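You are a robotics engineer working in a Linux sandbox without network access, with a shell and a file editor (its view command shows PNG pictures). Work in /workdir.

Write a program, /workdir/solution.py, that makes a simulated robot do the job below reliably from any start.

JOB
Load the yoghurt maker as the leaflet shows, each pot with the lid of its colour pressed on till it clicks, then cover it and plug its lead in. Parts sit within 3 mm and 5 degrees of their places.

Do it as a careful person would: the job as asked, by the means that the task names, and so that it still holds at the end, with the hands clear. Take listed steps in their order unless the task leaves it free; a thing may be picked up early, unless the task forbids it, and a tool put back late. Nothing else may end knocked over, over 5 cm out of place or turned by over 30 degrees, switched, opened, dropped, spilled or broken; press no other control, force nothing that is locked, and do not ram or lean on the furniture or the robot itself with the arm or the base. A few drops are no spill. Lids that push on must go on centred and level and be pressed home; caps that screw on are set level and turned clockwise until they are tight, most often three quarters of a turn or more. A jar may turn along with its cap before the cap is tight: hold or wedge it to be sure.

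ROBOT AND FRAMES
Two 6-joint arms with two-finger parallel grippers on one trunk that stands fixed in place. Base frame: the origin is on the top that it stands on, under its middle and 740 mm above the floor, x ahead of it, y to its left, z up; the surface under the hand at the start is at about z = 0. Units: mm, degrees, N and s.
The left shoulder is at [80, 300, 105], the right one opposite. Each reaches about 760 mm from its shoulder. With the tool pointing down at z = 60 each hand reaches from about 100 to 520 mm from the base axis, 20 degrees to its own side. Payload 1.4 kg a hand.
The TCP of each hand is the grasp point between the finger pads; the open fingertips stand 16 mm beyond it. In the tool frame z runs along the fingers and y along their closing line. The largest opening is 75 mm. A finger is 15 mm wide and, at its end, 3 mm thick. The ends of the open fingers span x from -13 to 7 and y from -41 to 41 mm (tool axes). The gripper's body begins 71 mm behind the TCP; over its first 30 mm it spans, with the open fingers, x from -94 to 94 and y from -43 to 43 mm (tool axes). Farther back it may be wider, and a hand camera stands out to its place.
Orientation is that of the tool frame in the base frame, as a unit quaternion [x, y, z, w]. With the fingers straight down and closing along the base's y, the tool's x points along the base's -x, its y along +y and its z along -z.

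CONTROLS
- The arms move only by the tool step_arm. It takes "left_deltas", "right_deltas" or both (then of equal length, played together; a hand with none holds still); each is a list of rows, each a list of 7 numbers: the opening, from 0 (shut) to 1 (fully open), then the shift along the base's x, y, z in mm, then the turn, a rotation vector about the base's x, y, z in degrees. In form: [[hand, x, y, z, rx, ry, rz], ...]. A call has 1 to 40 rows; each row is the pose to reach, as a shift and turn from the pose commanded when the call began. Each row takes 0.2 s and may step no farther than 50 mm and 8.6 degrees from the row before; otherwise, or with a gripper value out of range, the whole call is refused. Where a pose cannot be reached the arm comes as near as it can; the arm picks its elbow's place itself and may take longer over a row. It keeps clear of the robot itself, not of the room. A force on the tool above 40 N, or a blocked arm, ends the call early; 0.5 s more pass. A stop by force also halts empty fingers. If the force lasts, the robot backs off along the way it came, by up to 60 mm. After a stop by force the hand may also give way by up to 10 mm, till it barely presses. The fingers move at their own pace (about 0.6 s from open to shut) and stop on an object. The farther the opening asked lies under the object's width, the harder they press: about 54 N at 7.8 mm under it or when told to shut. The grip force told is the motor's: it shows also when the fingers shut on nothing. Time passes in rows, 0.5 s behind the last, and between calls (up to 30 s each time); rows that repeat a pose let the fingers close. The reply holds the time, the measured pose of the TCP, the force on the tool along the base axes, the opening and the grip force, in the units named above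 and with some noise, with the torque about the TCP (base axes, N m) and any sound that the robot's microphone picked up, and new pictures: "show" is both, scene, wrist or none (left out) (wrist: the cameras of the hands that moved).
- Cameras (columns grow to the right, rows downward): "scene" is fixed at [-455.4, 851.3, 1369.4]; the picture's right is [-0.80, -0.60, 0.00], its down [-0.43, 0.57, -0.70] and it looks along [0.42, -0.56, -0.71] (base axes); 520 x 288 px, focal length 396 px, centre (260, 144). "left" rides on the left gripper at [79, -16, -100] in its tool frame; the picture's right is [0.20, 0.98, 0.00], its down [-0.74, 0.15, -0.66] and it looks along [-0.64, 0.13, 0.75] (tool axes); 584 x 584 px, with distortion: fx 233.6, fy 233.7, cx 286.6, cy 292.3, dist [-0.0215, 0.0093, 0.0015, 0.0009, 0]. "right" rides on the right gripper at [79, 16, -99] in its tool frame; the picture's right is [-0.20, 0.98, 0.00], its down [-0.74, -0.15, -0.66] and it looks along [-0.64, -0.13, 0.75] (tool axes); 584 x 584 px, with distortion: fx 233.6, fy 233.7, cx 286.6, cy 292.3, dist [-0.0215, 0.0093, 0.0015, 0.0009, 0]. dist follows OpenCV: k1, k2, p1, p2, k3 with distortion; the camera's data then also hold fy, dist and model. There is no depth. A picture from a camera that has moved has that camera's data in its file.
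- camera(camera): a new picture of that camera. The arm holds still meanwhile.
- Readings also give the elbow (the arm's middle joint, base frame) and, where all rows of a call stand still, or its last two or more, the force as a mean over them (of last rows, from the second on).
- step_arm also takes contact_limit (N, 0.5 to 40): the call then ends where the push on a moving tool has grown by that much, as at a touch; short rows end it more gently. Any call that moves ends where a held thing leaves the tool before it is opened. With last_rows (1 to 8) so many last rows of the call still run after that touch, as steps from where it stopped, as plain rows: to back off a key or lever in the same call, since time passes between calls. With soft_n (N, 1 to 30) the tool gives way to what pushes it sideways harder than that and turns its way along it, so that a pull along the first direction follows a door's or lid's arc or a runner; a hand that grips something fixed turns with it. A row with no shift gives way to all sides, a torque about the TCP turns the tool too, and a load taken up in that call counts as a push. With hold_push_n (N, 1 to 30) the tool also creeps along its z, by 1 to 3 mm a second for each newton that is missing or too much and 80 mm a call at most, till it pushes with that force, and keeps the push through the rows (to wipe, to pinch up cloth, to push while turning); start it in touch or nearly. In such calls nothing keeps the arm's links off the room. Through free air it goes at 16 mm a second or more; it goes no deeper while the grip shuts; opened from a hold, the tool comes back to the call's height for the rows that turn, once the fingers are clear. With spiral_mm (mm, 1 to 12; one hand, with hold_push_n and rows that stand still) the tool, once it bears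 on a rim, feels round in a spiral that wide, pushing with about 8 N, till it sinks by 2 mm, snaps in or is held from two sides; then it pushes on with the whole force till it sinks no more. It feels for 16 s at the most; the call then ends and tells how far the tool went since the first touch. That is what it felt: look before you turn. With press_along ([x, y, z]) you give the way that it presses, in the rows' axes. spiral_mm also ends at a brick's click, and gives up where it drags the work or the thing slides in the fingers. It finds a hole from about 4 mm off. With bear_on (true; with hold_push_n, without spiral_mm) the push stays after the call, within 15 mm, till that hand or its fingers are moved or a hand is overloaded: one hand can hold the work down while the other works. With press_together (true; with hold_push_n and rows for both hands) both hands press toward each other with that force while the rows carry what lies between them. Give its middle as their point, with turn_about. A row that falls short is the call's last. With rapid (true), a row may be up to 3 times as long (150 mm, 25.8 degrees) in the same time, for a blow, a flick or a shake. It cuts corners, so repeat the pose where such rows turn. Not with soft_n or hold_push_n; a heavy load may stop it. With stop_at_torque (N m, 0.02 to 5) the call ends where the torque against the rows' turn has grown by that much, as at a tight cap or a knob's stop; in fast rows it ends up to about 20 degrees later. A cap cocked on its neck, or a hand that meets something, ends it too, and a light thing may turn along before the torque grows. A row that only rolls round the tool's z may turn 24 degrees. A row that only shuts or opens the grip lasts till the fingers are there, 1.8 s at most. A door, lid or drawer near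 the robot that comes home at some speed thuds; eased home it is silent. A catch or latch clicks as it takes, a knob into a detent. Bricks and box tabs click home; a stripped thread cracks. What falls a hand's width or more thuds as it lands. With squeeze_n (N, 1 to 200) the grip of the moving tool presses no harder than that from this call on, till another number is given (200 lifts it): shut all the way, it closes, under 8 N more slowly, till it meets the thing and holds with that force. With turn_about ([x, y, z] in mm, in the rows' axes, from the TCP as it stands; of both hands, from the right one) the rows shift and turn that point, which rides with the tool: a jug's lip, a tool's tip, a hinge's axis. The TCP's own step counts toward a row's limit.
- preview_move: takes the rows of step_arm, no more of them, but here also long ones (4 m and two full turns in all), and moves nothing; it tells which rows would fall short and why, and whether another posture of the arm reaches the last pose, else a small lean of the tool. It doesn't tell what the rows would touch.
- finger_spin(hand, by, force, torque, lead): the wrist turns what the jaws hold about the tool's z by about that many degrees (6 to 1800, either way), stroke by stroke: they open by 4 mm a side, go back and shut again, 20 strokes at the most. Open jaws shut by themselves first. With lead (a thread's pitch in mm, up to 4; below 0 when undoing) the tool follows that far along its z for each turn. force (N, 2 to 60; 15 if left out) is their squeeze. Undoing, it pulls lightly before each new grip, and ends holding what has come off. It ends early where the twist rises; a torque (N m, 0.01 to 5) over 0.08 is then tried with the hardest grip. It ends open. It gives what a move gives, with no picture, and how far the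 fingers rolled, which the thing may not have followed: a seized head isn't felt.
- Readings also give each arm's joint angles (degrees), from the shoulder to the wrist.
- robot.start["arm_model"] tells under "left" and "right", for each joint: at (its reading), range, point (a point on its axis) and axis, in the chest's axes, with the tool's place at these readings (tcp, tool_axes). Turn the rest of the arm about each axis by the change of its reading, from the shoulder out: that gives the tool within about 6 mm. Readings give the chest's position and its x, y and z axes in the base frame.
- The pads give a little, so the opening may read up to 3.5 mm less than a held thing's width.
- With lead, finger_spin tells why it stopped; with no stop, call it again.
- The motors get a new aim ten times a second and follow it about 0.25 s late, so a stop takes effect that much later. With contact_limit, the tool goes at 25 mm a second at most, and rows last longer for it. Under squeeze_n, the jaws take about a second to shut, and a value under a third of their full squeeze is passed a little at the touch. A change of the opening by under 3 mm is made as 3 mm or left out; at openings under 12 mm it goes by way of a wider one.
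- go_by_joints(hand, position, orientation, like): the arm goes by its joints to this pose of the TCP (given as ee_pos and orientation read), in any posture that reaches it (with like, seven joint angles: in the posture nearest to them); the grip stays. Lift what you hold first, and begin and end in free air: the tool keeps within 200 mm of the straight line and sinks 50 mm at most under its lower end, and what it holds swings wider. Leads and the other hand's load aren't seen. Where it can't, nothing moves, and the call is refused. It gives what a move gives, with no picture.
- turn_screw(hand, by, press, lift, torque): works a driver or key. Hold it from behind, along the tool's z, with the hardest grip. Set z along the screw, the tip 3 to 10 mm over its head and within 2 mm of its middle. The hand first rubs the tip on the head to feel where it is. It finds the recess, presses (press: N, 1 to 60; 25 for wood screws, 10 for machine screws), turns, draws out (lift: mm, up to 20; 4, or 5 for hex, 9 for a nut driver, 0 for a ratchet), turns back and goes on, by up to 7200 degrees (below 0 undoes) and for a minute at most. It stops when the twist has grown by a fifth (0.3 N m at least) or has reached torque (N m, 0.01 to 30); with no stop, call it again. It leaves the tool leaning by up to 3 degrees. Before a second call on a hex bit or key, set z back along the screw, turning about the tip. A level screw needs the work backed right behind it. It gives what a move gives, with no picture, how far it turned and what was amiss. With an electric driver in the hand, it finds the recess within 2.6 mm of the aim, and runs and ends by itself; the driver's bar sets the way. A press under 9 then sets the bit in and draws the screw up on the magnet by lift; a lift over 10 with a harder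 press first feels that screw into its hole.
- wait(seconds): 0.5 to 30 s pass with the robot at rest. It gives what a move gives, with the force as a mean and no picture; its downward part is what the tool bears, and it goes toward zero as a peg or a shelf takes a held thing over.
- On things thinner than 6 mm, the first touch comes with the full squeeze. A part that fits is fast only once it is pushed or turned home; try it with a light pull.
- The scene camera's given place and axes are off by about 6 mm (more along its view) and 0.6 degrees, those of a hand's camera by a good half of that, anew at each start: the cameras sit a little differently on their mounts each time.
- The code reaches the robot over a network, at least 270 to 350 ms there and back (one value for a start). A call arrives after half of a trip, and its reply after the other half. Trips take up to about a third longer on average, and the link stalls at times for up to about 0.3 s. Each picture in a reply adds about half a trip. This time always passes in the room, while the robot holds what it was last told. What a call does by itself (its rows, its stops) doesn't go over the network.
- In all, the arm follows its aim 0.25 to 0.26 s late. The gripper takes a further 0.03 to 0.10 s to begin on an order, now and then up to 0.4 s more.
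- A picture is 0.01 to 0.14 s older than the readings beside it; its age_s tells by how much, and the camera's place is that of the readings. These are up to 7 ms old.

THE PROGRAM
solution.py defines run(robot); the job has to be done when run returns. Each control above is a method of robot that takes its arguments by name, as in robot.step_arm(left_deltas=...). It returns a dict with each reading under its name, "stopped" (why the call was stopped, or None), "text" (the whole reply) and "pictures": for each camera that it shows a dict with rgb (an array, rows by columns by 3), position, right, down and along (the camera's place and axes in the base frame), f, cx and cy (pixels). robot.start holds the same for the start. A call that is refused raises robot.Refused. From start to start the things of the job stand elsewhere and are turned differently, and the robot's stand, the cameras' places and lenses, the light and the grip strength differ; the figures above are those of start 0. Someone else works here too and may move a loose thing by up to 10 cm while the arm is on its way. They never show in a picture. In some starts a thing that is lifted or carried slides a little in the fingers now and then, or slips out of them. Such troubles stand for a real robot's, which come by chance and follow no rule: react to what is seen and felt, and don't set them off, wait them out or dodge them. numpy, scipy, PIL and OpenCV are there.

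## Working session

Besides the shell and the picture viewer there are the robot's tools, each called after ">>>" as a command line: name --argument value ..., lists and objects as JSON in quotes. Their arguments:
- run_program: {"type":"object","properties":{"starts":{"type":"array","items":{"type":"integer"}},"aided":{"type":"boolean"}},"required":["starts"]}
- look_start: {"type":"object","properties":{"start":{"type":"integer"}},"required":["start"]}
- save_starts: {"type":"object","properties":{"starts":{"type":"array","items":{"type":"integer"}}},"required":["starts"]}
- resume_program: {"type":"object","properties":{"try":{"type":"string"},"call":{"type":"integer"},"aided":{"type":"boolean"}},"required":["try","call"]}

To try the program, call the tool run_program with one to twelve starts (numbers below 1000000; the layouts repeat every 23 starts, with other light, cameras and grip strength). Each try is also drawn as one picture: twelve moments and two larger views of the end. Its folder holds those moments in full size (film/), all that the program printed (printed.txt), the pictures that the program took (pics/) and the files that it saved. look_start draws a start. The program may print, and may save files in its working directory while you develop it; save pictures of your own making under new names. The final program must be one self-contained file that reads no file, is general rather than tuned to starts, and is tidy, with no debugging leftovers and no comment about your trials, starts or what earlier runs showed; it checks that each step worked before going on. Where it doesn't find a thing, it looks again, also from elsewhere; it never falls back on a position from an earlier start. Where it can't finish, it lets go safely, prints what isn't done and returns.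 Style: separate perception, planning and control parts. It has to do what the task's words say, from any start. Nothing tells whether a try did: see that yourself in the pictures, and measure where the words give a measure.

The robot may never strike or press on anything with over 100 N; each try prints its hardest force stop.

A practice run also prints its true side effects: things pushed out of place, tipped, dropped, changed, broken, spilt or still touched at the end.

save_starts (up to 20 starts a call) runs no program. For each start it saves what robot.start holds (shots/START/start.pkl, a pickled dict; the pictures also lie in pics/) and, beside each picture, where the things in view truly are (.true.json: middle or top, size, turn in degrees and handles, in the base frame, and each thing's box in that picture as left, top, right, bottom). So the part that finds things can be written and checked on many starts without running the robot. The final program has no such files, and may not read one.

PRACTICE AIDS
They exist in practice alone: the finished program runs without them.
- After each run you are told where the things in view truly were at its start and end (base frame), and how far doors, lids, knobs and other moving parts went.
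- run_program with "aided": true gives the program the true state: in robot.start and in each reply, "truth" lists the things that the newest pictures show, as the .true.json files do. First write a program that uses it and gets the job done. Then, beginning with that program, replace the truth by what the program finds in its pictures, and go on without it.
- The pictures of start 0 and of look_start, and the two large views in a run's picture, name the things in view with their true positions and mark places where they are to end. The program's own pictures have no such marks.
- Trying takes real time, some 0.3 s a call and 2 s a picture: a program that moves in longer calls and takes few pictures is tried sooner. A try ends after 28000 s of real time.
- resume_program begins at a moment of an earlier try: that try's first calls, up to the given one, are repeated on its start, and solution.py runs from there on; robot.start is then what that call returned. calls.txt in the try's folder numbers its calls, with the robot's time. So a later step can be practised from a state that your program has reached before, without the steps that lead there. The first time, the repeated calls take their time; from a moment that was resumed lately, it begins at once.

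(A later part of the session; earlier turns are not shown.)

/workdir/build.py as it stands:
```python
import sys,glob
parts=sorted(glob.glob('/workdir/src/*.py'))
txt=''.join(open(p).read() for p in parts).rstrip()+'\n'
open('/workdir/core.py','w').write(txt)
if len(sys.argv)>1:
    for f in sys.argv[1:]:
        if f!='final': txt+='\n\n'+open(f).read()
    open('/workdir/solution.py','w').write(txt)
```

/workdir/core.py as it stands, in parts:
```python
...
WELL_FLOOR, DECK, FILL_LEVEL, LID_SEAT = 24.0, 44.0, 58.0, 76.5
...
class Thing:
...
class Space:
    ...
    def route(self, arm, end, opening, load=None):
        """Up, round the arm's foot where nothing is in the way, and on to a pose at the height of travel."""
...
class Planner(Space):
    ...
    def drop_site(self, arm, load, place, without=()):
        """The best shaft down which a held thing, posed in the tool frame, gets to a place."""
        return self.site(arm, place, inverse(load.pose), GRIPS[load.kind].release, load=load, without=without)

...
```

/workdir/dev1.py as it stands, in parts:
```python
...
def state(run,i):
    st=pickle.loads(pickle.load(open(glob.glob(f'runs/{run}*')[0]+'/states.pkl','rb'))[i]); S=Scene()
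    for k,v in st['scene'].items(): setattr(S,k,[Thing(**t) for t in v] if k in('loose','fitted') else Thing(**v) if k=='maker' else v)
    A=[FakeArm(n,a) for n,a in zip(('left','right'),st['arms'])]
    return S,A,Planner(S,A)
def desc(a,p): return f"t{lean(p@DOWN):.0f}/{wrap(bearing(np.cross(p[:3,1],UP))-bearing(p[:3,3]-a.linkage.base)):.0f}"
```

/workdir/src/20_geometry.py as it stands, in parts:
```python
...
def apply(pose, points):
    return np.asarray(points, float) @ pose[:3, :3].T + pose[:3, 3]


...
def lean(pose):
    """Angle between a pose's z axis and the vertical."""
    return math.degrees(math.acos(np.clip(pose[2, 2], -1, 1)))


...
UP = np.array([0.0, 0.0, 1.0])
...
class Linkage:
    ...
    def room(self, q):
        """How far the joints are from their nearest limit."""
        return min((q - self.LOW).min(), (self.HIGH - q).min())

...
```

```bash
cd /workdir && grep -n -E "TROUBLE|STEP|plan " runs/028_start28/trace.txt | cut -c1-170 | tail -62
```

```text
53:125 293s plan 1 fit right purple pot [ 414.1 -610.1    3.8] t15/-15 [ 337.5 -376.1   26.8] 2.1
54:127 298s plan 2 fit right purple pot [ 341.7 -640.     0. ] t10/0 [ 337.5 -376.1   26.8] 1.68
56:129 304s plan 1 fit right purple pot [ 342.  -634.4    3.6] t10/0 [ 337.5 -376.1   26.8] 1.68
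72:167 375s STEP 5 load_pot ('purple', 6) cpu58
73:167 375s plan 1 fit right purple pot [  72.7 -459.     0. ] t15/-25 [ 401.6 -270.7   25.8] 1.34
75:169 383s plan 1 fit right purple pot [  74.4 -460.6    1.5] t15/-30 [ 401.6 -270.7   25.8] 1.45
92:206 459s STEP 6 load_pot ('yellow', 1) cpu62
93:206 459s plan 2 fit right yellow pot [ 344.4 -491.4    0. ] t15/0 [ 340.4 -231.1   25. ] 1.8
95:208 464s plan 1 fit right yellow pot [ 345.9 -491.4    1.5] t15/0 [ 340.4 -231.1   25. ] 1.8
109:242 528s STEP 7 load_pot ('yellow', 3) cpu65
110:242 528s plan 1 fit right yellow pot [ 511.1 -491.     0. ] t15/0 [ 276.5 -341.2   24.1] 2.03
112:246 538s plan 1 fit right yellow pot [ 511.4 -490.3    7.3] t15/0 [ 276.5 -341.2   24.1] 2.03
127:285 611s STEP 8 load_pot ('yellow', 5) cpu69
128:285 611s plan 0
130:287 617s plan 0
132:290 632s plan 0
134:292 640s plan 0
136:294 648s plan 1 fit right yellow pot [ 122.4 -223.4    0. ] t0/-25 [ 400.4 -342.4   25.1] 4.96
138:297 676s plan 1 fit right yellow pot [ 121.8 -217.4    1.5] t5/-25 [ 400.4 -342.4   25.1] 3.98
153:333 761s STEP 9 lid_pot ('white', 0) cpu93
154:333 761s plan 1 fit right white lid [152.4  32.7   0. ] t15/0 [ 338.5 -304.    79.2] 2.83
156:335 770s plan 1 fit right white lid [151.1  35.    3.7] t15/0 [ 338.5 -304.    79.2] 2.83
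175:368 836s STEP 10 lid_pot ('purple', 2) cpu99
176:368 836s plan 3 fit right purple lid [251.4  60.9   0. ] t15/0 [ 277.5 -268.5   76.9] 2.78
179:370 853s plan 1 fit right purple lid [246.5  60.5   0.9] t15/0 [ 277.5 -268.5   76.9] 2.78
197:401 920s STEP 11 lid_pot ('purple', 4) cpu109
198:401 920s plan 2 fit right purple lid [188.3 153.8   0. ] t15/0 [ 338.  -377.2   76.6] 3.05
201:403 932s plan 1 fit right purple lid [183.2 155.9   3.3] t15/0 [ 338.  -377.2   76.6] 3.05
220:433 1002s STEP 12 lid_pot ('purple', 6) cpu117
221:433 1002s plan 1 fit right purple lid [281.6 220.6   0. ] t30/0 [ 402.5 -270.1   76.5] 4.92
224:435 1012s plan 1 fit right purple lid [278.4 226.3   5.8] t30/0 [ 402.5 -270.1   76.5] 5.02
243:470 1082s STEP 13 lid_pot ('yellow', 1) cpu121
244:470 1082s plan 3 fit right yellow lid [148.5 -86.6   0. ] t15/0 [ 341.1 -232.8   77.1] 3.37
246:472 1099s plan 1 fit right yellow lid [148.5 -84.9   0.5] t15/0 [ 341.1 -232.8   77.1] 3.37
264:503 1170s STEP 14 lid_pot ('yellow', 3) cpu131
265:503 1170s plan 2 fit right yellow lid [ 199.9 -569.5    0. ] t15/0 [ 276.2 -340.7   76.9] 3.38
267:505 1189s plan 1 fit right yellow lid [ 201.4 -569.3    1.2] t15/0 [ 276.2 -340.7   76.9] 3.38
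281:531 1249s TROUBLE lid_pot the lid does not click
283:534 1258s TROUBLE put_back the right arm was stopped
284:536 1264s TROUBLE lid_pot the yellow lid has slipped out of the fingers
285:538 1268s plan 1 fit right yellow lid [326.6 118.1   0. ] t15/0 [ 276.3 -339.4   76.6] 3.87
288:540 1280s plan 1 fit right yellow lid [326.  117.7   4.1] t15/0 [ 276.3 -339.4   76.6] 3.87
307:571 1345s STEP 15 lid_pot ('yellow', 5) cpu146
308:571 1345s plan 0
310:573 1350s plan 0
312:576 1365s plan 0
314:578 1372s plan 0
316:580 1380s plan 1 fit right yellow lid [ 215.2 -514.5    0. ] t15/0 [ 401.5 -340.6   76.2] 3.29
319:583 1396s plan 1 fit right yellow lid [ 216.8 -502.9    2.2] t15/0 [ 401.5 -340.6   76.2] 3.29
333:613 1455s TROUBLE lid_pot the lid does not click
337:627 1483s plan 1 fit right yellow lid [ 216.7 -504.3    0. ] t15/0 [ 401.9 -341.6   76.8] 3.3
339:629 1489s plan 1 fit right yellow lid [ 216.5 -504.     2.6] t15/0 [ 401.9 -341.6   76.8] 3.3
353:652 1566s TROUBLE lid_pot the lid does not click
358:666 1594s plan 1 fit right yellow lid [ 217.4 -503.5    0. ] t15/0 [ 402.1 -341.3   77.3] 3.29
360:668 1600s plan 1 fit right yellow lid [ 216.7 -503.4    3.2] t15/0 [ 402.1 -341.3   77.3] 3.29
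375:693 1683s TROUBLE lid_pot the lid does not click
380:707 1711s plan 1 fit right yellow lid [ 217.3 -504.7    0. ] t15/0 [ 402.2 -340.5   76.9] 3.29
383:709 1716s plan 1 fit right yellow lid [ 217.2 -503.5    2.9] t15/0 [ 402.2 -340.5   76.9] 3.29
398:733 1765s TROUBLE lid_pot the lid does not click
402:747 1793s plan 1 fit right yellow lid [ 217.1 -503.3    0. ] t15/0 [ 402. -341.   77.] 3.3
404:749 1799s plan 1 fit right yellow lid [ 217.4 -503.1    2.9] t15/0 [ 402. -341.   77.] 3.3
420:772 1847s TROUBLE lid_pot the lid does not click
```

```bash
cd /workdir && ./trc 028_start28 505 538 | cut -c1-210; echo; ./trc 028_start28 583 616 | cut -c1-210; echo;  ./trc 028_start28 635 653 | cut -c1-210
```

```text
505 1189s  confirm yellow lid True [ 201.4 -569.3    1.2] 1.00/46 ([ 218., -563.,    0.]), 0)
505 1189s plan 1 fit right yellow lid [ 201.4 -569.3    1.2] t15/0 [ 276.2 -340.7   76.9] 3.38
508 1204s  drift 0.58
508 1204s  confirm yellow lid True [ 201.6 -569.2    1.9] 1.00/46 ([ 218., -563.,    0.]), 0)
516 1217s  sink -0.29 off [-0.2 -0.3] F [0.  0.2 0.2]
520 1224s  drift 0.73
520 1224s  load [-0.   0.2 11.1] pitch 14.27 lean 1.76 [ 202.  -572.6   61.6] 1.00/36 1.00/36 w 53.9 ([ 219., -566.,   58.]), 1)
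522 1232s  load [-0.1  0.3 11.3] pitch 14.45 lean 0.79 [ 278.3 -343.   117.9] 0.97/35 1.00/36 w 53.9 ([ 293., -340.,  118.]), 1)
522 1232s  maker True [ 339.  -303.7    0.2] 89.35 0.69/264 n2 ([ 357.2, -302.5,    0. ]), 90.0)
524 1236s  load [ 0.1  0.3 11.1] pitch 14.48 lean 0.34 [ 275.4 -339.5  109.5] 1.00/36 1.00/36 w 53.9 ([ 291., -336.,  109.]), 1)
524 1236s  maker True [ 339.4 -303.6   -0.4] 89.3 0.70/241 n2 ([ 357.2, -302.5,    0. ]), 90.0)
526 1241s  load [-0.   0.3 11.2] pitch 14.08 lean 0.99 [ 277.5 -338.8   96.3] 1.00/36 1.00/36 w 53.9 ([ 293., -335.,   96.]), 1)
526 1241s  maker True [ 339.1 -304.1    0.1] 89.32 0.71/237 n2 ([ 357.2, -302.5,    0. ]), 90.0)
530 1248s  sink 10.75 off [-1.7  0.1] F [-2.9  0.4 15.4]
531 1249s   bear 0 [-1.4 -0.2 11.7  0.  -0.2 -0.2] [-0.6  0.3  4.3] False
531 1249s TROUBLE lid_pot the lid does not click
534 1258s ! heard: thud | stopped in row 21 (right hand): the held thing left the tool; the commanded pose is now the measured one
534 1258s TROUBLE put_back the right arm was stopped
536 1264s TROUBLE lid_pot the yellow lid has slipped out of the fingers
538 1268s plan 1 fit right yellow lid [326.6 118.1   0. ] t15/0 [ 276.3 -339.4   76.6] 3.87

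583 1396s  drift 0.64
583 1396s  confirm yellow lid True [ 216.8 -502.9    2.2] 0.96/44 ([ 233., -498.,    6.]), 177)
583 1396s plan 1 fit right yellow lid [ 216.8 -502.9    2.2] t15/0 [ 401.5 -340.6   76.2] 3.29
586 1404s  drift 0.93
586 1404s  confirm yellow lid True [ 216.1 -503.2    2.8] 1.00/46 ([ 233., -498.,    6.]), 177)
592 1414s  sink 0.24 off [-0.8  0.6] F [0.1 0.2 1.7]
596 1421s  load [-1.3  0.1 12.1] pitch 14.87 lean 0.14 [ 218.5 -504.6   62.4] 0.94/34 1.00/36 w 54.6 ([ 235., -500.,   59.]), 180)
598 1428s  load [-1.7  0.2 12.5] pitch 15.13 lean 0.49 [ 401.8 -339.4  118.6] 1.00/36 1.00/36 w 54.6 ([ 416., -334.,  117.]), 179)
598 1428s  maker True [ 340.1 -305.2    0.2] 89.4 0.54/199 n2 ([ 357.2, -302.5,    0. ]), 90.0)
600 1433s  drift 0.64
600 1433s  load [-1.5  0.2 12.4] pitch 15.12 lean 0.36 [ 399.4 -340.6  108.7] 1.00/36 1.00/36 w 54.6 ([ 415., -335.,  107.]), 179)
600 1433s  maker True [ 339.7 -305.8    0.3] 89.18 0.57/212 n2 ([ 357.2, -302.5,    0. ]), 90.0)
606 1443s  load [-1.6  0.2 12.5] pitch 14.89 lean 0.15 [ 402.8 -342.7   96.2] 1.00/36 1.00/36 w 54.6 ([ 418., -337.,   95.]), 179)
606 1443s  maker True [ 339.9 -305.1    0.3] 89.56 0.57/200 n2 ([ 357.2, -302.5,    0. ]), 90.0)
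612 1453s  sink 10.18 off [-1.  -0.5] F [-1.9 -1.  20.7]
613 1455s   bear 0 [-0.1 -0.3 12.1  0.1 -0.5 -0.3] [-3.8  0.2  2.1] False
613 1455s TROUBLE lid_pot the lid does not click

637 1506s  sink 0.07 off [0.2 0.6] F [ 0.  -0.6  1.1]
641 1513s  drift 0.51
641 1513s  load [-0.6  0.2 11.7] pitch 14.87 lean 0.28 [ 218.2 -504.1   61.9] 0.94/34 1.00/36 w 54.6 ([ 235., -499.,   58.]), 180)
643 1520s  load [-1.   0.2 12.2] pitch 15.26 lean 0.1 [ 405.9 -341.3  116.1] 1.00/36 1.00/36 w 54.6 ([ 421., -337.,  114.]), 179)
643 1520s  maker True [ 339.7 -304.1    0.3] 89.65 0.52/183 n179 ([ 357.2, -302.5,    0. ]), 90.0)
645 1553s  load [-1.1  0.3 12.4] pitch 15.31 lean 0.66 [ 401.4 -341.   105.6] 1.00/36 1.00/36 w 54.6 ([ 416., -336.,  104.]), 180)
645 1553s  maker True [ 340.  -304.6    0.7] 89.48 0.57/204 n2 ([ 357.2, -302.5,    0. ]), 90.0)
648 1558s  load [-1.2  0.2 12.4] pitch 14.92 lean 0.27 [ 401.5 -341.1   97.4] 1.00/36 1.00/36 w 54.6 ([ 416., -336.,   95.]), 180)
648 1558s  maker True [ 340.1 -304.7    0.8] 89.47 0.55/196 n2 ([ 357.2, -302.5,    0. ]), 90.0)
651 1564s  sink 10.33 off [-1.3  0.6] F [ 0.3 -0.2 16.8]
652 1566s   bear 0 [-0.4  0.9 12.1  0.1 -0.1 -0. ] [-1.7  0.1 -1.4] False
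652 1566s TROUBLE lid_pot the lid does not click
```

```bash
cd /workdir && grep -l -E "left the tool" runs/0[12]*/trace.txt; grep -E "left the tool|slipped" runs/0[12]*/trace.txt | cut -c1-200; cat > tmp/l1.py <<'E'
import pickle,sys,glob,numpy as np
np.set_printoptions(precision=1,suppress=True,linewidth=200)
V,log=pickle.load(open(glob.glob(f'runs/{sys.argv[1]}*')[0]+'/views.pkl','rb'))
h=sys.argv[4] if len(sys.argv)>4 else 'right'
for n,o in log:
    if int(sys.argv[2])<=n<=int(sys.argv[3]) and h+'_ee_pos' in o: print(n,o['time_s'],o[h+'_ee_pos'],'F',o[h+'_ft_force'],'w',o[h+'_grip_width'],o[h+'_grasp_force'],o['stopped'] or '')
E
./py tmp/l1.py 028_start28 524 536
```

```text
runs/026_start7/trace.txt
runs/028_start28/trace.txt
runs/026_start7/trace.txt:83 194s ! left joints allow a turn about the tool's z of: [120.0, -120.0] | stopped in row 4 (left hand): the held thing left the tool; the commanded pose is now the measured
runs/026_start7/trace.txt:83 194s TROUBLE load_pot the left arm was stopped: stopped in row 4 (left hand): the held thing left the tool; the commanded pose is now the measured one
runs/028_start28/trace.txt:534 1258s ! heard: thud | stopped in row 21 (right hand): the held thing left the tool; the commanded pose is now the measured one
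runs/028_start28/trace.txt:536 1264s TROUBLE lid_pot the yellow lid has slipped out of the fingers
524 1236.5 [290.2, -337.7, 133.4] F [-0.8, -0.4, 0.6] w 53.9 54.3 
525 1239.3 [291.9, -337.0, 120.5] F [-1.0, -0.9, 1.1] w 53.9 53.9 
526 1240.6 [292.0, -337.0, 120.4] F [-0.9, -1.1, 1.0] w 53.9 54.0 
527 1242.9 [294.3, -337.0, 119.2] F [-0.5, 0.2, -1.4] w 53.9 54.2 
528 1244.5 [291.9, -337.4, 119.2] F [1.4, -0.3, 0.5] w 53.9 53.7 
529 1246.0 [287.3, -337.0, 113.2] F [1.6, -0.6, -0.7] w 53.9 53.8 
530 1247.5 [289.5, -337.4, 111.1] F [-2.9, 0.4, 15.4] w 53.9 54.2 
531 1249.3 [289.8, -337.7, 112.2] F [-0.6, 0.3, 4.3] w 53.9 53.9 
532 1251.0 [288.9, -337.0, 111.7] F [-1.0, -0.6, -0.3] w 53.9 54.8 
533 1252.9 [292.1, -340.3, 141.2] F [0.1, 0.8, -0.8] w 53.9 54.1 
534 1258.0 [210.1, -581.5, 140.3] F [-0.5, 1.2, 0.8] w 0.0 39.2 stopped in row 21 (right hand): the held thing left the tool; the commanded pose is now the measured one
535 1263.2 [290.8, -337.7, 140.4] F [0.8, -1.1, 1.5] w 0.0 39.4 
536 1264.5 [290.8, -337.8, 140.3] F [1.9, -0.8, 0.3] w 0.0 39.8 
```

```bash
cd /workdir && for r in runs/026_* runs/027_* runs/028_*; do [ -f $r/trace.txt ] && awk -v r=$r '/STEP/{st=$5} /sink/{ if(st=="lid_pot"){ s=$0; getline n; if(n ~ /bear/) print r, s}}' $r/trace.txt; done | sed 's/runs\///' | awk '{print $1,$2,$5,$0}' | sort -k3 -n | awk '{ $1="";$2="";$3=""; print}' | cut -c1-110 | awk 'NR%6==0 || $5>5.5' | tail -50
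```

```text
   028_start7 360 795s sink -1.18 off [ 0.6 -1.8] F [-2.9 1.1 6.4]
   028_start12 751 1578s sink -0.5 off [ 0.5 -0.6] F [-1.7 2.4 11. ]
   028_start26 349 753s sink -0.26 off [-0.1 -0.4] F [0.3 0.2 7.2]
   028_start33 486 1020s sink -0.01 off [0.4 0.4] F [-0.2 -0.1 8.3]
   028_start9 506 924s sink 0.1 off [ 0.3 -1. ] F [-0.5 0.9 8.8]
   028_start29 547 1207s sink 0.42 off [ 0.4 -0.1] F [-0.8 0.9 10.9]
   028_start26 502 1068s sink 0.53 off [ 0.1 -0.5] F [2. 0.4 8.3]
   028_start12 642 1332s sink 0.68 off [ 0.1 -0.1] F [ 0.9 -0.7 6.9]
   028_start28 564 1333s sink 0.77 off [-0.5 -0.2] F [-0.1 -1. 13.5]
   028_start7 428 935s sink 0.9 off [ 1.1 -0.8] F [-2.1 1.1 7.3]
   028_start9 432 781s sink 2.12 off [ 0.7 -0.7] F [-2.3 0.6 11. ]
   028_start25 420 916s sink 7.28 off [ 0.8 -0.4] F [-2.9 0.3 17.7]
   028_start28 612 1453s sink 10.18 off [-1. -0.5] F [-1.9 -1. 20.7]
   028_start28 732 1763s sink 10.29 off [-0.9 -0.6] F [-1.1 -0.5 20.5]
   028_start28 651 1564s sink 10.33 off [-1.3 0.6] F [ 0.3 -0.2 16.8]
   028_start28 771 1845s sink 10.49 off [-1.1 0.5] F [-1.4 0. 19.3]
   028_start28 692 1681s sink 10.55 off [-1. 0.2] F [ 0.3 -0.4 17.4]
   028_start28 530 1248s sink 10.75 off [-1.7 0.1] F [-2.9 0.4 15.4]
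```

```bash
cd /workdir && ./trc 028_start33 575 720 | grep -v drift | cut -c1-215
```

```text
575 1236s  confirm yellow lid True [356.   95.4   4. ] 1.00/47 ([345.,  91.,   0.]), 0)
581 1245s  sink -0.37 off [-0.3  0.2] F [ 0.2 -0.6  0.6]
585 1252s  load [ 0.9  0.1 12. ] pitch 19.85 lean 0.63 [356.6  95.2  63.6] 0.97/35 1.00/36 w 53.8 ([346.,  92.,  59.]), 0)
587 1260s  load [ 0.5  0.1 12.4] pitch 20.11 lean 0.35 [ 428.4 -333.3  116.7] 1.00/36 1.00/37 w 53.8 ([ 415., -336.,  115.]), 0)
587 1260s  maker True [ 368.6 -297.9    0.5] 89.98 0.64/223 n2 ([ 357.2, -302.5,    0. ]), 90.0)
589 1266s  load [ 0.3  0.2 12.5] pitch 19.94 lean 0.24 [ 430.2 -335.8  110.3] 1.00/36 1.00/36 w 53.8 ([ 417., -337.,  110.]), 0)
589 1266s  maker True [ 368.1 -298.8    0.1] 89.89 0.64/210 n2 ([ 357.2, -302.5,    0. ]), 90.0)
592 1271s  load [ 0.3  0.1 12.7] pitch 19.71 lean 0.51 [ 431.  -334.9   95.9] 1.00/36 1.00/36 w 53.8 ([ 417., -337.,   96.]), 0)
592 1271s  maker True [ 368.4 -298.     0.1] 89.96 0.70/220 n2 ([ 357.2, -302.5,    0. ]), 90.0)
598 1281s  sink 0.73 off [0.3 0.6] F [0.7 0.  8.6]
599 1283s   bear 6 [ 0.6  1.   0.1 -0.2  0.2 -0. ] [-3.7 -0.7 10.6] False
600 1285s ! heard: snap
600 1285s   bear 9 [ 0.   0.3 -1.3 -0.1  0.4 -0.1] [-0.9 -0.7 16.8] True
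601 1287s   bear 0 [ 0.5  0.4  0.  -0.2  0.1 -0.1] [-1.4  0.   5.4] True
605 1293s  admit True 1.00/48 [ 0.4 -1.3  0. ] ([ 417., -336.,   76.]), 0)
605 1293s STEP 16 put_cover_on () cpu138
605 1293s plan 1 fit right cover [538.4  33.4   0. ] t35/0 [ 368.4 -298.    44.1] 3.02
608 1302s  confirm cover True [534.8  35.2   2.4] 0.98/43 ([521.,  30.,   0.]), 0)
608 1302s plan 1 fit right cover [534.8  35.2   2.4] t35/0 [ 368.4 -298.    44.1] 3.02
611 1309s  confirm cover True [534.1  38.5   7.2] 0.98/43 ([521.,  30.,   0.]), 0)
616 1317s  sink -0.16 off [0.8 0.4] F [2.  2.1 0.8]
620 1324s  load [ 3.8 -0.  78.3] pitch 34.49 lean 0.07 [521.5  27.   48.4] 1.00/25 1.00/25 w 30.8 ([504.,  18.,  39.]), 1)
621 1329s ! stopped in row 20 (right hand): the arm was blocked; the commanded pose is now the measured one
621 1329s TROUBLE put_cover_on the right arm was stopped
626 1340s  load [ 4.5 -0.4 87.5] pitch 35.63 lean 0.22 [528.8  36.1  27.2] 0.20/5 0.78/25 w 30.8 ([523.,  39.,  27.]), 6)
631 1348s  sink 5.82 off [0.4 0.4] F [-1.4  0.9  9.9]
635 1355s plan 1 fit right cover [531.3  36.3   0. ] t35/0 [ 368.4 -298.    44.1] 2.92
637 1359s  confirm cover True [537.1  40.4  10.1] 1.00/44 ([519.,  32.,   0.]), 0)
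637 1359s plan 1 fit right cover [537.1  40.4  10.1] t40/0 [ 368.4 -298.    44.1] 3.24
641 1366s  confirm cover True [531.7  36.5   5.7] 0.98/42 ([519.,  32.,   0.]), 0)
649 1379s  sink -0.73 off [-1.2 -0.1] F [3.7 1.8 0.5]
653 1386s  load [ 0.6 -0.  76.4] pitch 38.98 lean 1.48 [532.9  36.2  50.7] 1.00/25 1.00/26 w 31.1 ([520.,  31.,  46.]), 1)
655 1393s  load [ 0.4 -0.1 76.6] pitch 39.33 lean 0.55 [ 369.4 -293.7  121.2] 0.96/24 0.96/25 w 31.1 ([ 357., -295.,  120.]), 2)
655 1393s  maker True [ 368.4 -298.8   -0.4] 90.1 0.40/105 n2 ([ 357.2, -302.5,    0. ]), 90.0)
657 1397s  load [ 0.4 -0.1 76.5] pitch 39.48 lean 1.22 [ 363.3 -295.6  114.2] 1.00/25 1.00/26 w 31.1 ([ 351., -296.,  113.]), 3)
657 1397s  maker True [ 369.6 -299.7   -0.6] 89.78 0.42/116 n2 ([ 357.2, -302.5,    0. ]), 90.0)
660 1402s  load [ 0.6 -0.1 76.4] pitch 39.41 lean 0.16 [ 369.5 -300.1  100.7] 0.96/24 1.00/25 w 31.1 ([ 356., -300.,   99.]), 2)
660 1402s  maker True [ 369.4 -300.    -0.2] 89.74 0.44/118 n2 ([ 357.2, -302.5,    0. ]), 90.0)
670 1418s  sink 5.92 off [1.  0.6] F [-4.8 -1.3  9.2]
670 1418s TROUBLE put_cover_on the cover does not go inside the rim
674 1429s  load [ 0.9 -0.2 76.4] pitch 39.41 lean 0.59 [526.6  33.3  33.2] 1.00/25 1.00/25 w 31.1 ([514.,  29.,  28.]), 2)
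684 1445s  sink -2.66 off [ 1.2 -0.3] F [1.  0.7 6.7]
688 1452s plan 1 fit right cover [533.9  36.9   0. ] t35/0 [ 369.4 -300.    43.8] 3.02
691 1457s  confirm cover True [535.9  39.2   8. ] 0.98/43 ([522.,  32.,   0.]), 0)
691 1457s plan 1 fit right cover [535.9  39.2   8. ] t35/0 [ 369.4 -300.    43.8] 3.23
694 1465s  confirm cover True [536.1  40.3   9. ] 1.00/44 ([522.,  32.,   0.]), 0)
701 1477s  sink -0.72 off [-0.   0.2] F [1.  1.5 0.9]
705 1484s  load [ 3.5 -0.  80. ] pitch 34.05 lean 1.2 [523.1  29.3  48.6] 0.52/13 1.00/26 w 31.1 ([507.,  21.,  40.]), 0)
706 1489s ! stopped in row 20 (right hand): the arm was blocked; the commanded pose is now the measured one
706 1489s TROUBLE put_cover_on the right arm was stopped
708 1493s plan 0
708 1493s lookout [ 362.3 -210.9    0. ]
711 1499s plan 0
711 1499s lookout [ 459.4 -300.    -0.2]
713 1507s plan 0
713 1507s lookout [510. 300.   0.]
714 1514s ! right hand : row 19 (row 19: joint 4 at its end (1 is at the shoulder); short by 13.0 mm and 4.0 degrees)
715 1516s ! right hand : row 3 (row 3: joint 4 at its end (1 is at the shoulder); short by 13.0 mm and 4.0 degrees)
717 1523s plan 0
717 1523s lookout [404.7  10.7   0. ]
719 1532s plan 0
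719 1532s lookout [137.6  10.2   0. ]
```

View /workdir/runs/028_start33/film.png

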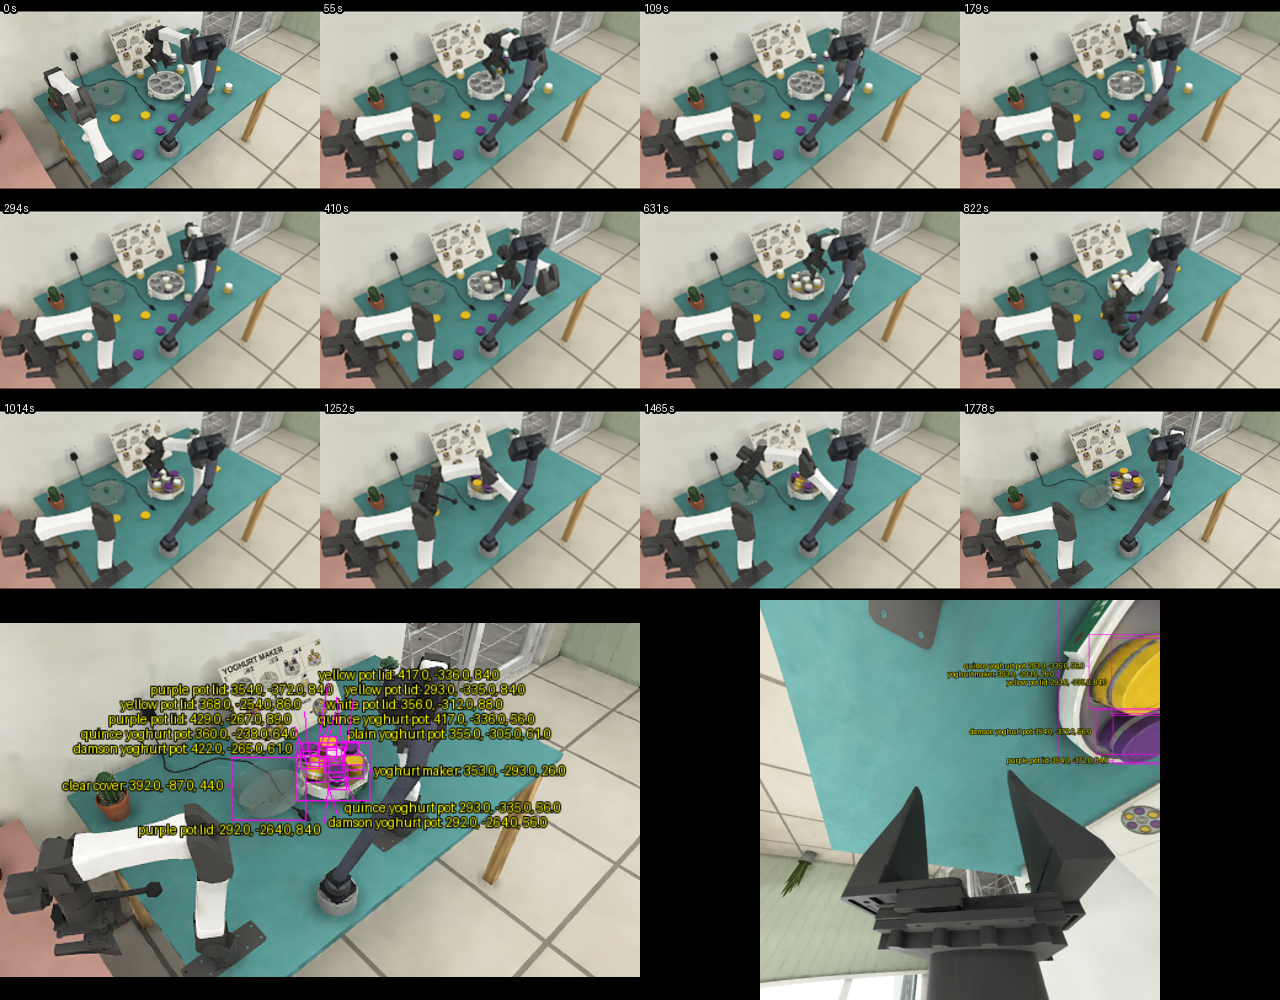

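```bash
cd /workdir && ./py tmp/l1.py 028_start33 616 623; ./py tmp/l1.py 028_start33 653 671;  ./py tmp/l1.py 028_start33 702 708; cat > tmp/c33.py <<'E'
from dev1 import *
V,log=pickle.load(open('runs/028_start33/views.pkl','rb'))
S,A,P=state('028_start33',16); a=A[1]; print(a.calibration.offsets)
for n in (620,653,705):
    x=[x for x in V if x['n']==n][0]; S.loose=[t for t in S.loose if t.kind!='cover']
    load=Thing(**x['load']); a.tool=x['tool']; a.load=load
    d=P.drop_site(a,load,apply(S.maker.pose,DECK*UP)); path=P.route(a,d.top,31,load)
    print(n,'ceiling',P.ceiling,len(path))
    for p in path: print('  ',(p@load.pose)[:3,3],desc(a,p),round(a.calibration.room(p),1),round(lean(p@load.pose),1))
E
./py tmp/c33.py; sed -n 95,166p src/20_geometry.py
```

```text
616 1317.0 [526.1, 23.5, 78.6] F [2.0, 2.1, 0.8] w 59.9 0.0 
617 1318.9 [526.4, 23.3, 78.3] F [1.0, -0.5, 0.0] w 30.8 53.5 
618 1320.6 [527.1, 23.4, 96.2] F [3.6, 2.1, -2.1] w 30.8 53.2 
619 1322.2 [517.0, 14.9, 123.5] F [2.7, 2.1, -2.3] w 30.8 53.0 
620 1323.6 [516.1, 14.1, 121.8] F [2.1, 0.9, -2.1] w 30.8 52.8 
621 1329.2 [351.4, -187.7, 215.3] F [-1.8, 0.3, -3.5] w 33.6 52.5 stopped in row 20 (right hand): the arm was blocked; the commanded pose is now the measured one
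622 1330.9 [352.3, -186.7, 216.9] F [-1.3, 0.7, -3.8] w 33.6 53.0 
623 1332.6 [352.9, -186.5, 229.3] F [-0.6, -1.3, -3.8] w 33.6 52.3 
653 1385.5 [523.1, 20.1, 119.7] F [-4.1, -2.5, -3.0] w 31.1 52.4 
654 1391.8 [354.5, -296.1, 192.2] F [-0.6, 0.0, -1.5] w 31.1 53.2 
655 1393.0 [354.5, -296.1, 192.0] F [-1.2, 0.0, -2.0] w 31.1 53.3 
656 1396.0 [349.8, -297.8, 185.4] F [1.4, 0.5, -0.2] w 31.1 53.5 
657 1397.2 [349.8, -297.8, 185.3] F [1.4, 0.5, -1.1] w 31.1 53.6 
658 1399.5 [354.3, -299.9, 171.8] F [1.4, 0.1, -0.6] w 31.1 53.0 
659 1401.0 [354.4, -301.5, 171.4] F [1.1, 0.7, -0.8] w 31.1 52.8 
660 1402.3 [354.3, -301.6, 171.3] F [1.5, -0.1, -1.1] w 31.1 52.8 
661 1404.5 [355.0, -301.8, 166.0] F [1.2, 0.5, -1.1] w 31.1 52.7 
662 1406.1 [355.7, -301.7, 160.6] F [2.0, 0.4, -1.3] w 31.1 53.0 
663 1407.6 [354.9, -302.1, 154.8] F [1.2, 1.0, 0.0] w 31.1 52.8 
664 1409.2 [354.5, -301.5, 148.7] F [1.0, -0.4, 0.1] w 31.1 53.5 
665 1410.7 [354.0, -300.7, 144.5] F [1.4, -1.0, -0.6] w 31.1 52.9 
666 1412.2 [351.6, -301.2, 138.5] F [0.5, -1.0, 0.0] w 31.1 53.0 
667 1413.7 [352.4, -301.6, 132.2] F [0.5, -1.0, -0.6] w 31.1 52.8 
668 1415.1 [353.9, -301.7, 125.0] F [0.1, -0.4, -1.0] w 31.1 53.3 
669 1416.6 [355.3, -300.3, 121.4] F [-0.6, -2.2, 5.6] w 31.1 53.1 
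670 1418.1 [354.8, -300.8, 120.2] F [-4.8, -1.3, 9.2] w 31.1 53.2 
671 1419.8 [354.7, -300.7, 120.1] F [-4.0, -1.1, 9.0] w 31.1 53.3 
702 1478.9 [527.6, 25.2, 79.7] F [-2.4, -3.4, 0.3] w 31.1 52.7 
703 1480.7 [523.4, 22.2, 92.5] F [0.6, 0.5, -4.3] w 31.1 53.5 
704 1482.5 [517.0, 16.6, 125.2] F [2.6, 1.2, -1.0] w 31.1 52.8 
705 1483.8 [516.2, 15.2, 123.4] F [2.5, 1.0, -1.2] w 31.1 53.0 
706 1489.3 [354.1, -213.6, 208.8] F [-0.2, 1.2, -0.8] w 0.0 37.6 stopped in row 20 (right hand): the arm was blocked; the commanded pose is now the measured one
707 1491.0 [351.2, -198.5, 215.9] F [0.0, -0.1, -0.4] w 0.0 37.0 
708 1492.8 [351.3, -198.4, 216.1] F [0.2, 0.4, 0.1] w 0.0 38.3 
[ 0.5   0.01 -0.35 -4.04 -0.03  0.61 -5.47 -1.9   1.    0.03 -0.36]
620 ceiling 118.0 21
   [522.6   27.73  50.14] t35/-0 5.0 1.0
   [512.81  20.8   67.57] t35/-0 9.7 1.0
   [503.01  13.86  85.  ] t35/-0 11.2 1.0
   [493.22   6.92 102.43] t35/-0 10.9 1.0
   [483.43  -0.02 119.86] t35/-0 8.4 1.0
   [461.81 -15.34 119.86] t35/-0 19.1 1.0
   [440.18 -30.66 119.86] t35/-0 23.6 1.0
   [418.55 -45.98 119.86] t35/-0 26.4 1.0
   [396.93 -61.3  119.86] t35/-0 28.1 1.0
   [375.3  -76.62 119.86] t35/-0 29.1 1.0
   [353.68 -91.94 119.86] t35/-0 29.3 1.0
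   [ 332.05 -107.26  119.86] t35/-0 28.9 1.0
   [ 310.43 -122.58  119.86] t35/-0 28.0 1.0
   [ 325.09 -144.94  119.59] t35/-0 28.2 0.9
   [ 337.77 -168.51  119.33] t35/-0 28.5 0.7
   [ 348.35 -193.11  119.06] t35/-0 28.7 0.6
   [ 356.76 -218.55  118.79] t35/-0 28.9 0.4
   [ 362.93 -244.64  118.53] t35/-0 29.2 0.3
   [ 366.8  -271.19  118.26] t35/-0 29.4 0.1
   [ 368.36 -297.99  118.  ] t36/0 29.6 0.0
   [ 368.36 -297.99  118.  ] t36/0 29.6 0.0
653 ceiling 118.0 22
   [532.66  35.97  49.87] t40/0 29.5 0.4
   [532.66  35.97  67.06] t40/0 21.3 0.4
   [532.66  35.97  84.26] t40/0 5.9 0.4
   [522.88  29.02 101.46] t40/0 7.8 0.4
   [513.1   22.07 118.65] t40/0 7.1 0.4
   [490.73   6.16 118.65] t40/0 27.1 0.4
   [468.36  -9.74 118.65] t40/0 31.9 0.4
   [445.99 -25.65 118.65] t40/0 34.9 0.4
   [423.62 -41.55 118.65] t40/0 36.8 0.4
   [401.25 -57.46 118.65] t40/0 37.8 0.4
   [378.88 -73.36 118.65] t40/0 38.1 0.4
   [356.51 -89.26 118.65] t40/0 37.8 0.4
   [ 334.14 -105.17  118.65] t40/0 36.8 0.4
   [ 311.77 -121.07  118.65] t40/0 35.2 0.4
   [ 326.36 -143.75  118.56] t40/0 35.2 0.3
   [ 338.9  -167.61  118.47] t40/0 35.2 0.3
   [ 349.32 -192.47  118.37] t40/0 35.1 0.2
   [ 357.53 -218.13  118.28] t40/0 35.1 0.2
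   [ 363.46 -244.41  118.19] t40/0 35.1 0.1
   [ 367.08 -271.1   118.09] t40/0 35.0 0.1
   [ 368.36 -297.99  118.  ] t40/0 35.0 0.0
   [ 368.36 -297.99  118.  ] t40/0 35.0 0.0
705 ceiling 118.0 21
   [523.86  29.8   52.36] t35/0 9.5 0.4
   [517.34  25.16  68.94] t35/0 5.1 0.4
   [507.56  18.21  85.53] t35/0 8.9 0.4
   [497.78  11.26 102.11] t35/0 9.8 0.4
   [488.     4.31 118.69] t35/0 8.9 0.4
   [465.86 -11.43 118.69] t35/0 20.5 0.4
   [443.71 -27.17 118.69] t35/0 25.0 0.4
   [421.57 -42.91 118.69] t35/0 27.8 0.4
   [399.43 -58.65 118.69] t35/0 29.5 0.4
   [377.29 -74.39 118.69] t35/0 30.4 0.4
   [355.14 -90.12 118.69] t35/0 30.6 0.4
   [ 333.   -105.86  118.69] t35/0 30.2 0.4
   [ 310.86 -121.6   118.69] t35/0 29.1 0.4
   [ 325.54 -144.14  118.59] t35/0 29.2 0.3
   [ 338.19 -167.87  118.49] t35/0 29.3 0.3
   [ 348.74 -192.63  118.39] t35/0 29.4 0.2
   [ 357.08 -218.21  118.29] t35/0 29.5 0.2
   [ 363.16 -244.44  118.2 ] t36/0 29.6 0.1
   [ 366.93 -271.1   118.1 ] t36/0 29.7 0.1
   [ 368.36 -297.99  118.  ] t36/0 29.8 0.0
   [ 368.36 -297.99  118.  ] t36/0 29.8 0.0


def lean(pose):
    """Angle between a pose's z axis and the vertical."""
    return math.degrees(math.acos(np.clip(pose[2, 2], -1, 1)))


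def standing(place, yaw=0.0):
    return shift(*place) @ turn(2, yaw)


DOWN = np.diag([-1.0, 1.0, -1.0, 1.0])
UP = np.array([0.0, 0.0, 1.0])


def hand_pose(place, heading, tilt, roll=0.0):
    """Fingers down, leant by tilt towards heading; the camera trails behind."""
    return standing(place, heading) @ turn(1, -tilt) @ turn(2, roll) @ DOWN


class Linkage:
    """The six moving joints of one arm."""
    LOW = np.array([-148.0, -88, 15, -88, 2, -118])
    HIGH = np.array([173.0, 118, 175, 88, 178, 118])
    STIFFNESS = np.array([170, 200, 200, 16, 14, 8.7])      # N m per radian
    SHOULDER, UPPER, FORE, RISE, WRIST = (20, 0, 105), 264.0, 245.0, 60.0, 74.0
    TOOL = np.array([44.0, 0.0, 166.3])

    def __init__(self, name):
        self.side = 1 if name == "right" else -1
        self.base = np.array([60.0, -300.0 * self.side, 0.0])

    def frames(self, q):
        """Poses at the shoulder, elbow, forearm's end, wrist and tool."""
        s = self.side
        shoulder = standing(self.base, s * q[0]) @ shift(*self.SHOULDER) @ turn(1, q[1])
        elbow = shoulder @ shift(0, 0, self.UPPER) @ turn(1, q[2] - 90)
        fore = elbow @ shift(self.FORE, 0, self.RISE) @ turn(1, q[3] - 90)
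        wrist = fore @ shift(0, 0, -self.WRIST) @ turn(0, s * (90 - q[4])) @ turn(2, -s * q[5]) @ DOWN
        return shoulder, elbow, fore, wrist, wrist @ shift(*self.TOOL)

    def forward(self, q):
        return self.frames(q)[-1]

    def joints(self, pose):
        """Joint angles for a tool pose, whatever their limits; with a straight elbow if it is too far."""
        wrist = pose[:3, 3] - pose[:3, :3] @ self.TOOL - self.base
        swing = bearing(wrist)
        m = turn(2, -swing) @ pose @ DOWN
        pitch = math.atan2(m[0, 2], m[2, 2])
        x = math.hypot(wrist[0], wrist[1]) - self.SHOULDER[0] + self.WRIST * math.sin(pitch)
        z = wrist[2] - self.SHOULDER[2] + self.WRIST * math.cos(pitch)
        fore = math.hypot(self.FORE, self.RISE)
        cosine = np.clip((x * x + z * z - self.UPPER ** 2 - fore ** 2) / (2 * self.UPPER * fore), -1, 1)
        bend = math.acos(cosine)
        q2 = math.atan2(x, z) - math.atan2(fore * math.sin(bend), self.UPPER + fore * cosine)
        q3 = bend + math.atan2(self.RISE, self.FORE)
        q5 = math.pi / 2 + self.side * math.asin(np.clip(m[1, 2], -1, 1))
        q6 = -self.side * math.atan2(m[1, 0], m[1, 1])
        return np.degrees([self.side * math.radians(swing), q2, q3, pitch - q2 - q3 + math.pi, q5, q6])

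    def room(self, q):
        """How far the joints are from their nearest limit."""
        return min((q - self.LOW).min(), (self.HIGH - q).min())

    def give(self, q, force):
        """How far the motors have to lead the soft joints for the tool to exert a force."""
        tool = self.forward(q)[:3, 3]
        levers = np.array([self.forward(q + step)[:3, 3] - tool for step in np.degrees(np.eye(6) / 1000)])
        return np.degrees(levers @ force / self.STIFFNESS)
```

```bash
cd /workdir; for r in runs/02[2-8]_*; do [ -f $r/trace.txt ] && awk -v r=$r '/STEP/{st=$5} /load /{l=$0} /sink/{ if(st=="put_cover_on"){ s=$0; getline n; if(n ~ /drift/) getline n; if(n ~ /admit|inside/) print r, l "\n     " s "\n     " n}}' $r/trace.txt; done | sed 's/runs\///' | cut -c1-170
```

```text
022_start1 457 913s  load [-1.1 -0.1 71.9] pitch 34.31 lean 0.38 [ 358.8 -305.2  102.8] 0.88/23 0.92/24 w 31.1 (array([ 359., -300.,  101.]), 1)
     467 926s  sink 3.89 off [-2.4  0.1] F [-6.8 -1.9  6.1]
     470 931s  admit True 0.82/36 [-2.7 -0.   1.9] (array([ 355., -300.,   44.]), 0)
028_start12 783 1644s  load [ 7.  -0.  83.7] pitch 20.72 lean 0.2 [371.1 261.4 101.3] 1.00/31 1.00/31 w 30.8 (array([385., 263.,  99.]), 1)
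     796 1663s  sink 1.91 off [-1.1  0.1] F [-1.4  1.9  8.6]
     800 1670s  admit True 0.77/34 [-0.6  1.   2.2] (array([384., 262.,  44.]), 0)
028_start25 609 1402s  load [-0.3 -0.2 73.3] pitch 34.22 lean 0.2 [ 348.7 -304.8  101.9] 0.96/24 1.00/26 w 31.3 (array([ 358., -301.,  100.]), 1)
     624 1425s  sink 0.09 off [-1.  -0.1] F [-6.2 -1.4 11.8]
     628 1432s  admit True 0.91/40 [-0.2 -0.9  0.3] (array([ 357., -300.,   44.]), 0)
028_start26 617 1308s  load [ 1.5 -0.2 76.4] pitch 39.53 lean 0.35 [ 359.7 -296.3  101.6] 1.00/25 1.00/25 w 31.1 (array([ 358., -301.,  100.]), 1)
     631 1330s  sink 1.71 off [-1.  -0.4] F [-6.4  0.   7.8]
     635 1338s  admit True 0.89/39 [-1.7 -0.2  1.5] (array([ 356., -300.,   44.]), 0)
028_start29 611 1362s  load [-0.1 -0.2 75.6] pitch 39.35 lean 0.26 [ 275.9 -352.3  101.3] 1.00/25 1.00/25 w 31.0 (array([ 277., -350.,  100.]), 1)
     622 1379s  sink 0.25 off [-1.2  0.1] F [-5.2  3.8  7.2]
     626 1387s  admit True 0.93/41 [-1.3  0.6  1.4] (array([ 275., -350.,   44.]), 0)
028_start33 660 1402s  load [ 0.6 -0.1 76.4] pitch 39.41 lean 0.16 [ 369.5 -300.1  100.7] 0.96/24 1.00/25 w 31.1 (array([ 356., -300.,   99.]), 2)
     670 1418s  sink 5.92 off [1.  0.6] F [-4.8 -1.3  9.2]
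     670 1418s TROUBLE put_cover_on the cover does not go inside the rim
028_start7 610 1385s  load [-1.5  0.  76.3] pitch 14.76 lean 0.43 [383.7 170.2 104.2] 1.00/26 1.00/26 w 31.1 (array([395., 171., 101.]), 1)
     623 1406s  sink 1.22 off [-0.1 -0.3] F [0.8 1.7 8.3]
     627 1413s  admit True 0.70/30 [ 0.2 -0.4  1.6] (array([394., 174.,  44.]), 0)
028_start8 730 1674s  load [ 2.  -0.2 77.8] pitch 29.0 lean 0.34 [ 397.7 -302.2  101.9] 1.00/25 1.00/25 w 30.8 (array([ 401., -298.,  100.]), 1)
     742 1692s  sink 0.78 off [-1.1 -0.4] F [-0.9  0.6  7.2]
     746 1699s  admit True 0.86/38 [-1.5  0.3  1.6] (array([ 400., -298.,   44.]), 0)
028_start9 660 1212s  load [-1.8  0.1 76.5] pitch 14.65 lean 0.91 [388.2 101.3 102.9] 1.00/25 1.00/25 w 31.2 (array([394., 101., 100.]), 1)
     673 1228s  sink 0.72 off [-0.4 -0.1] F [ 2.  -1.7  5.1]
     677 1234s  admit True 0.74/32 [-0.5  0.5  1.6] (array([394., 102.,  44.]), 0)
```

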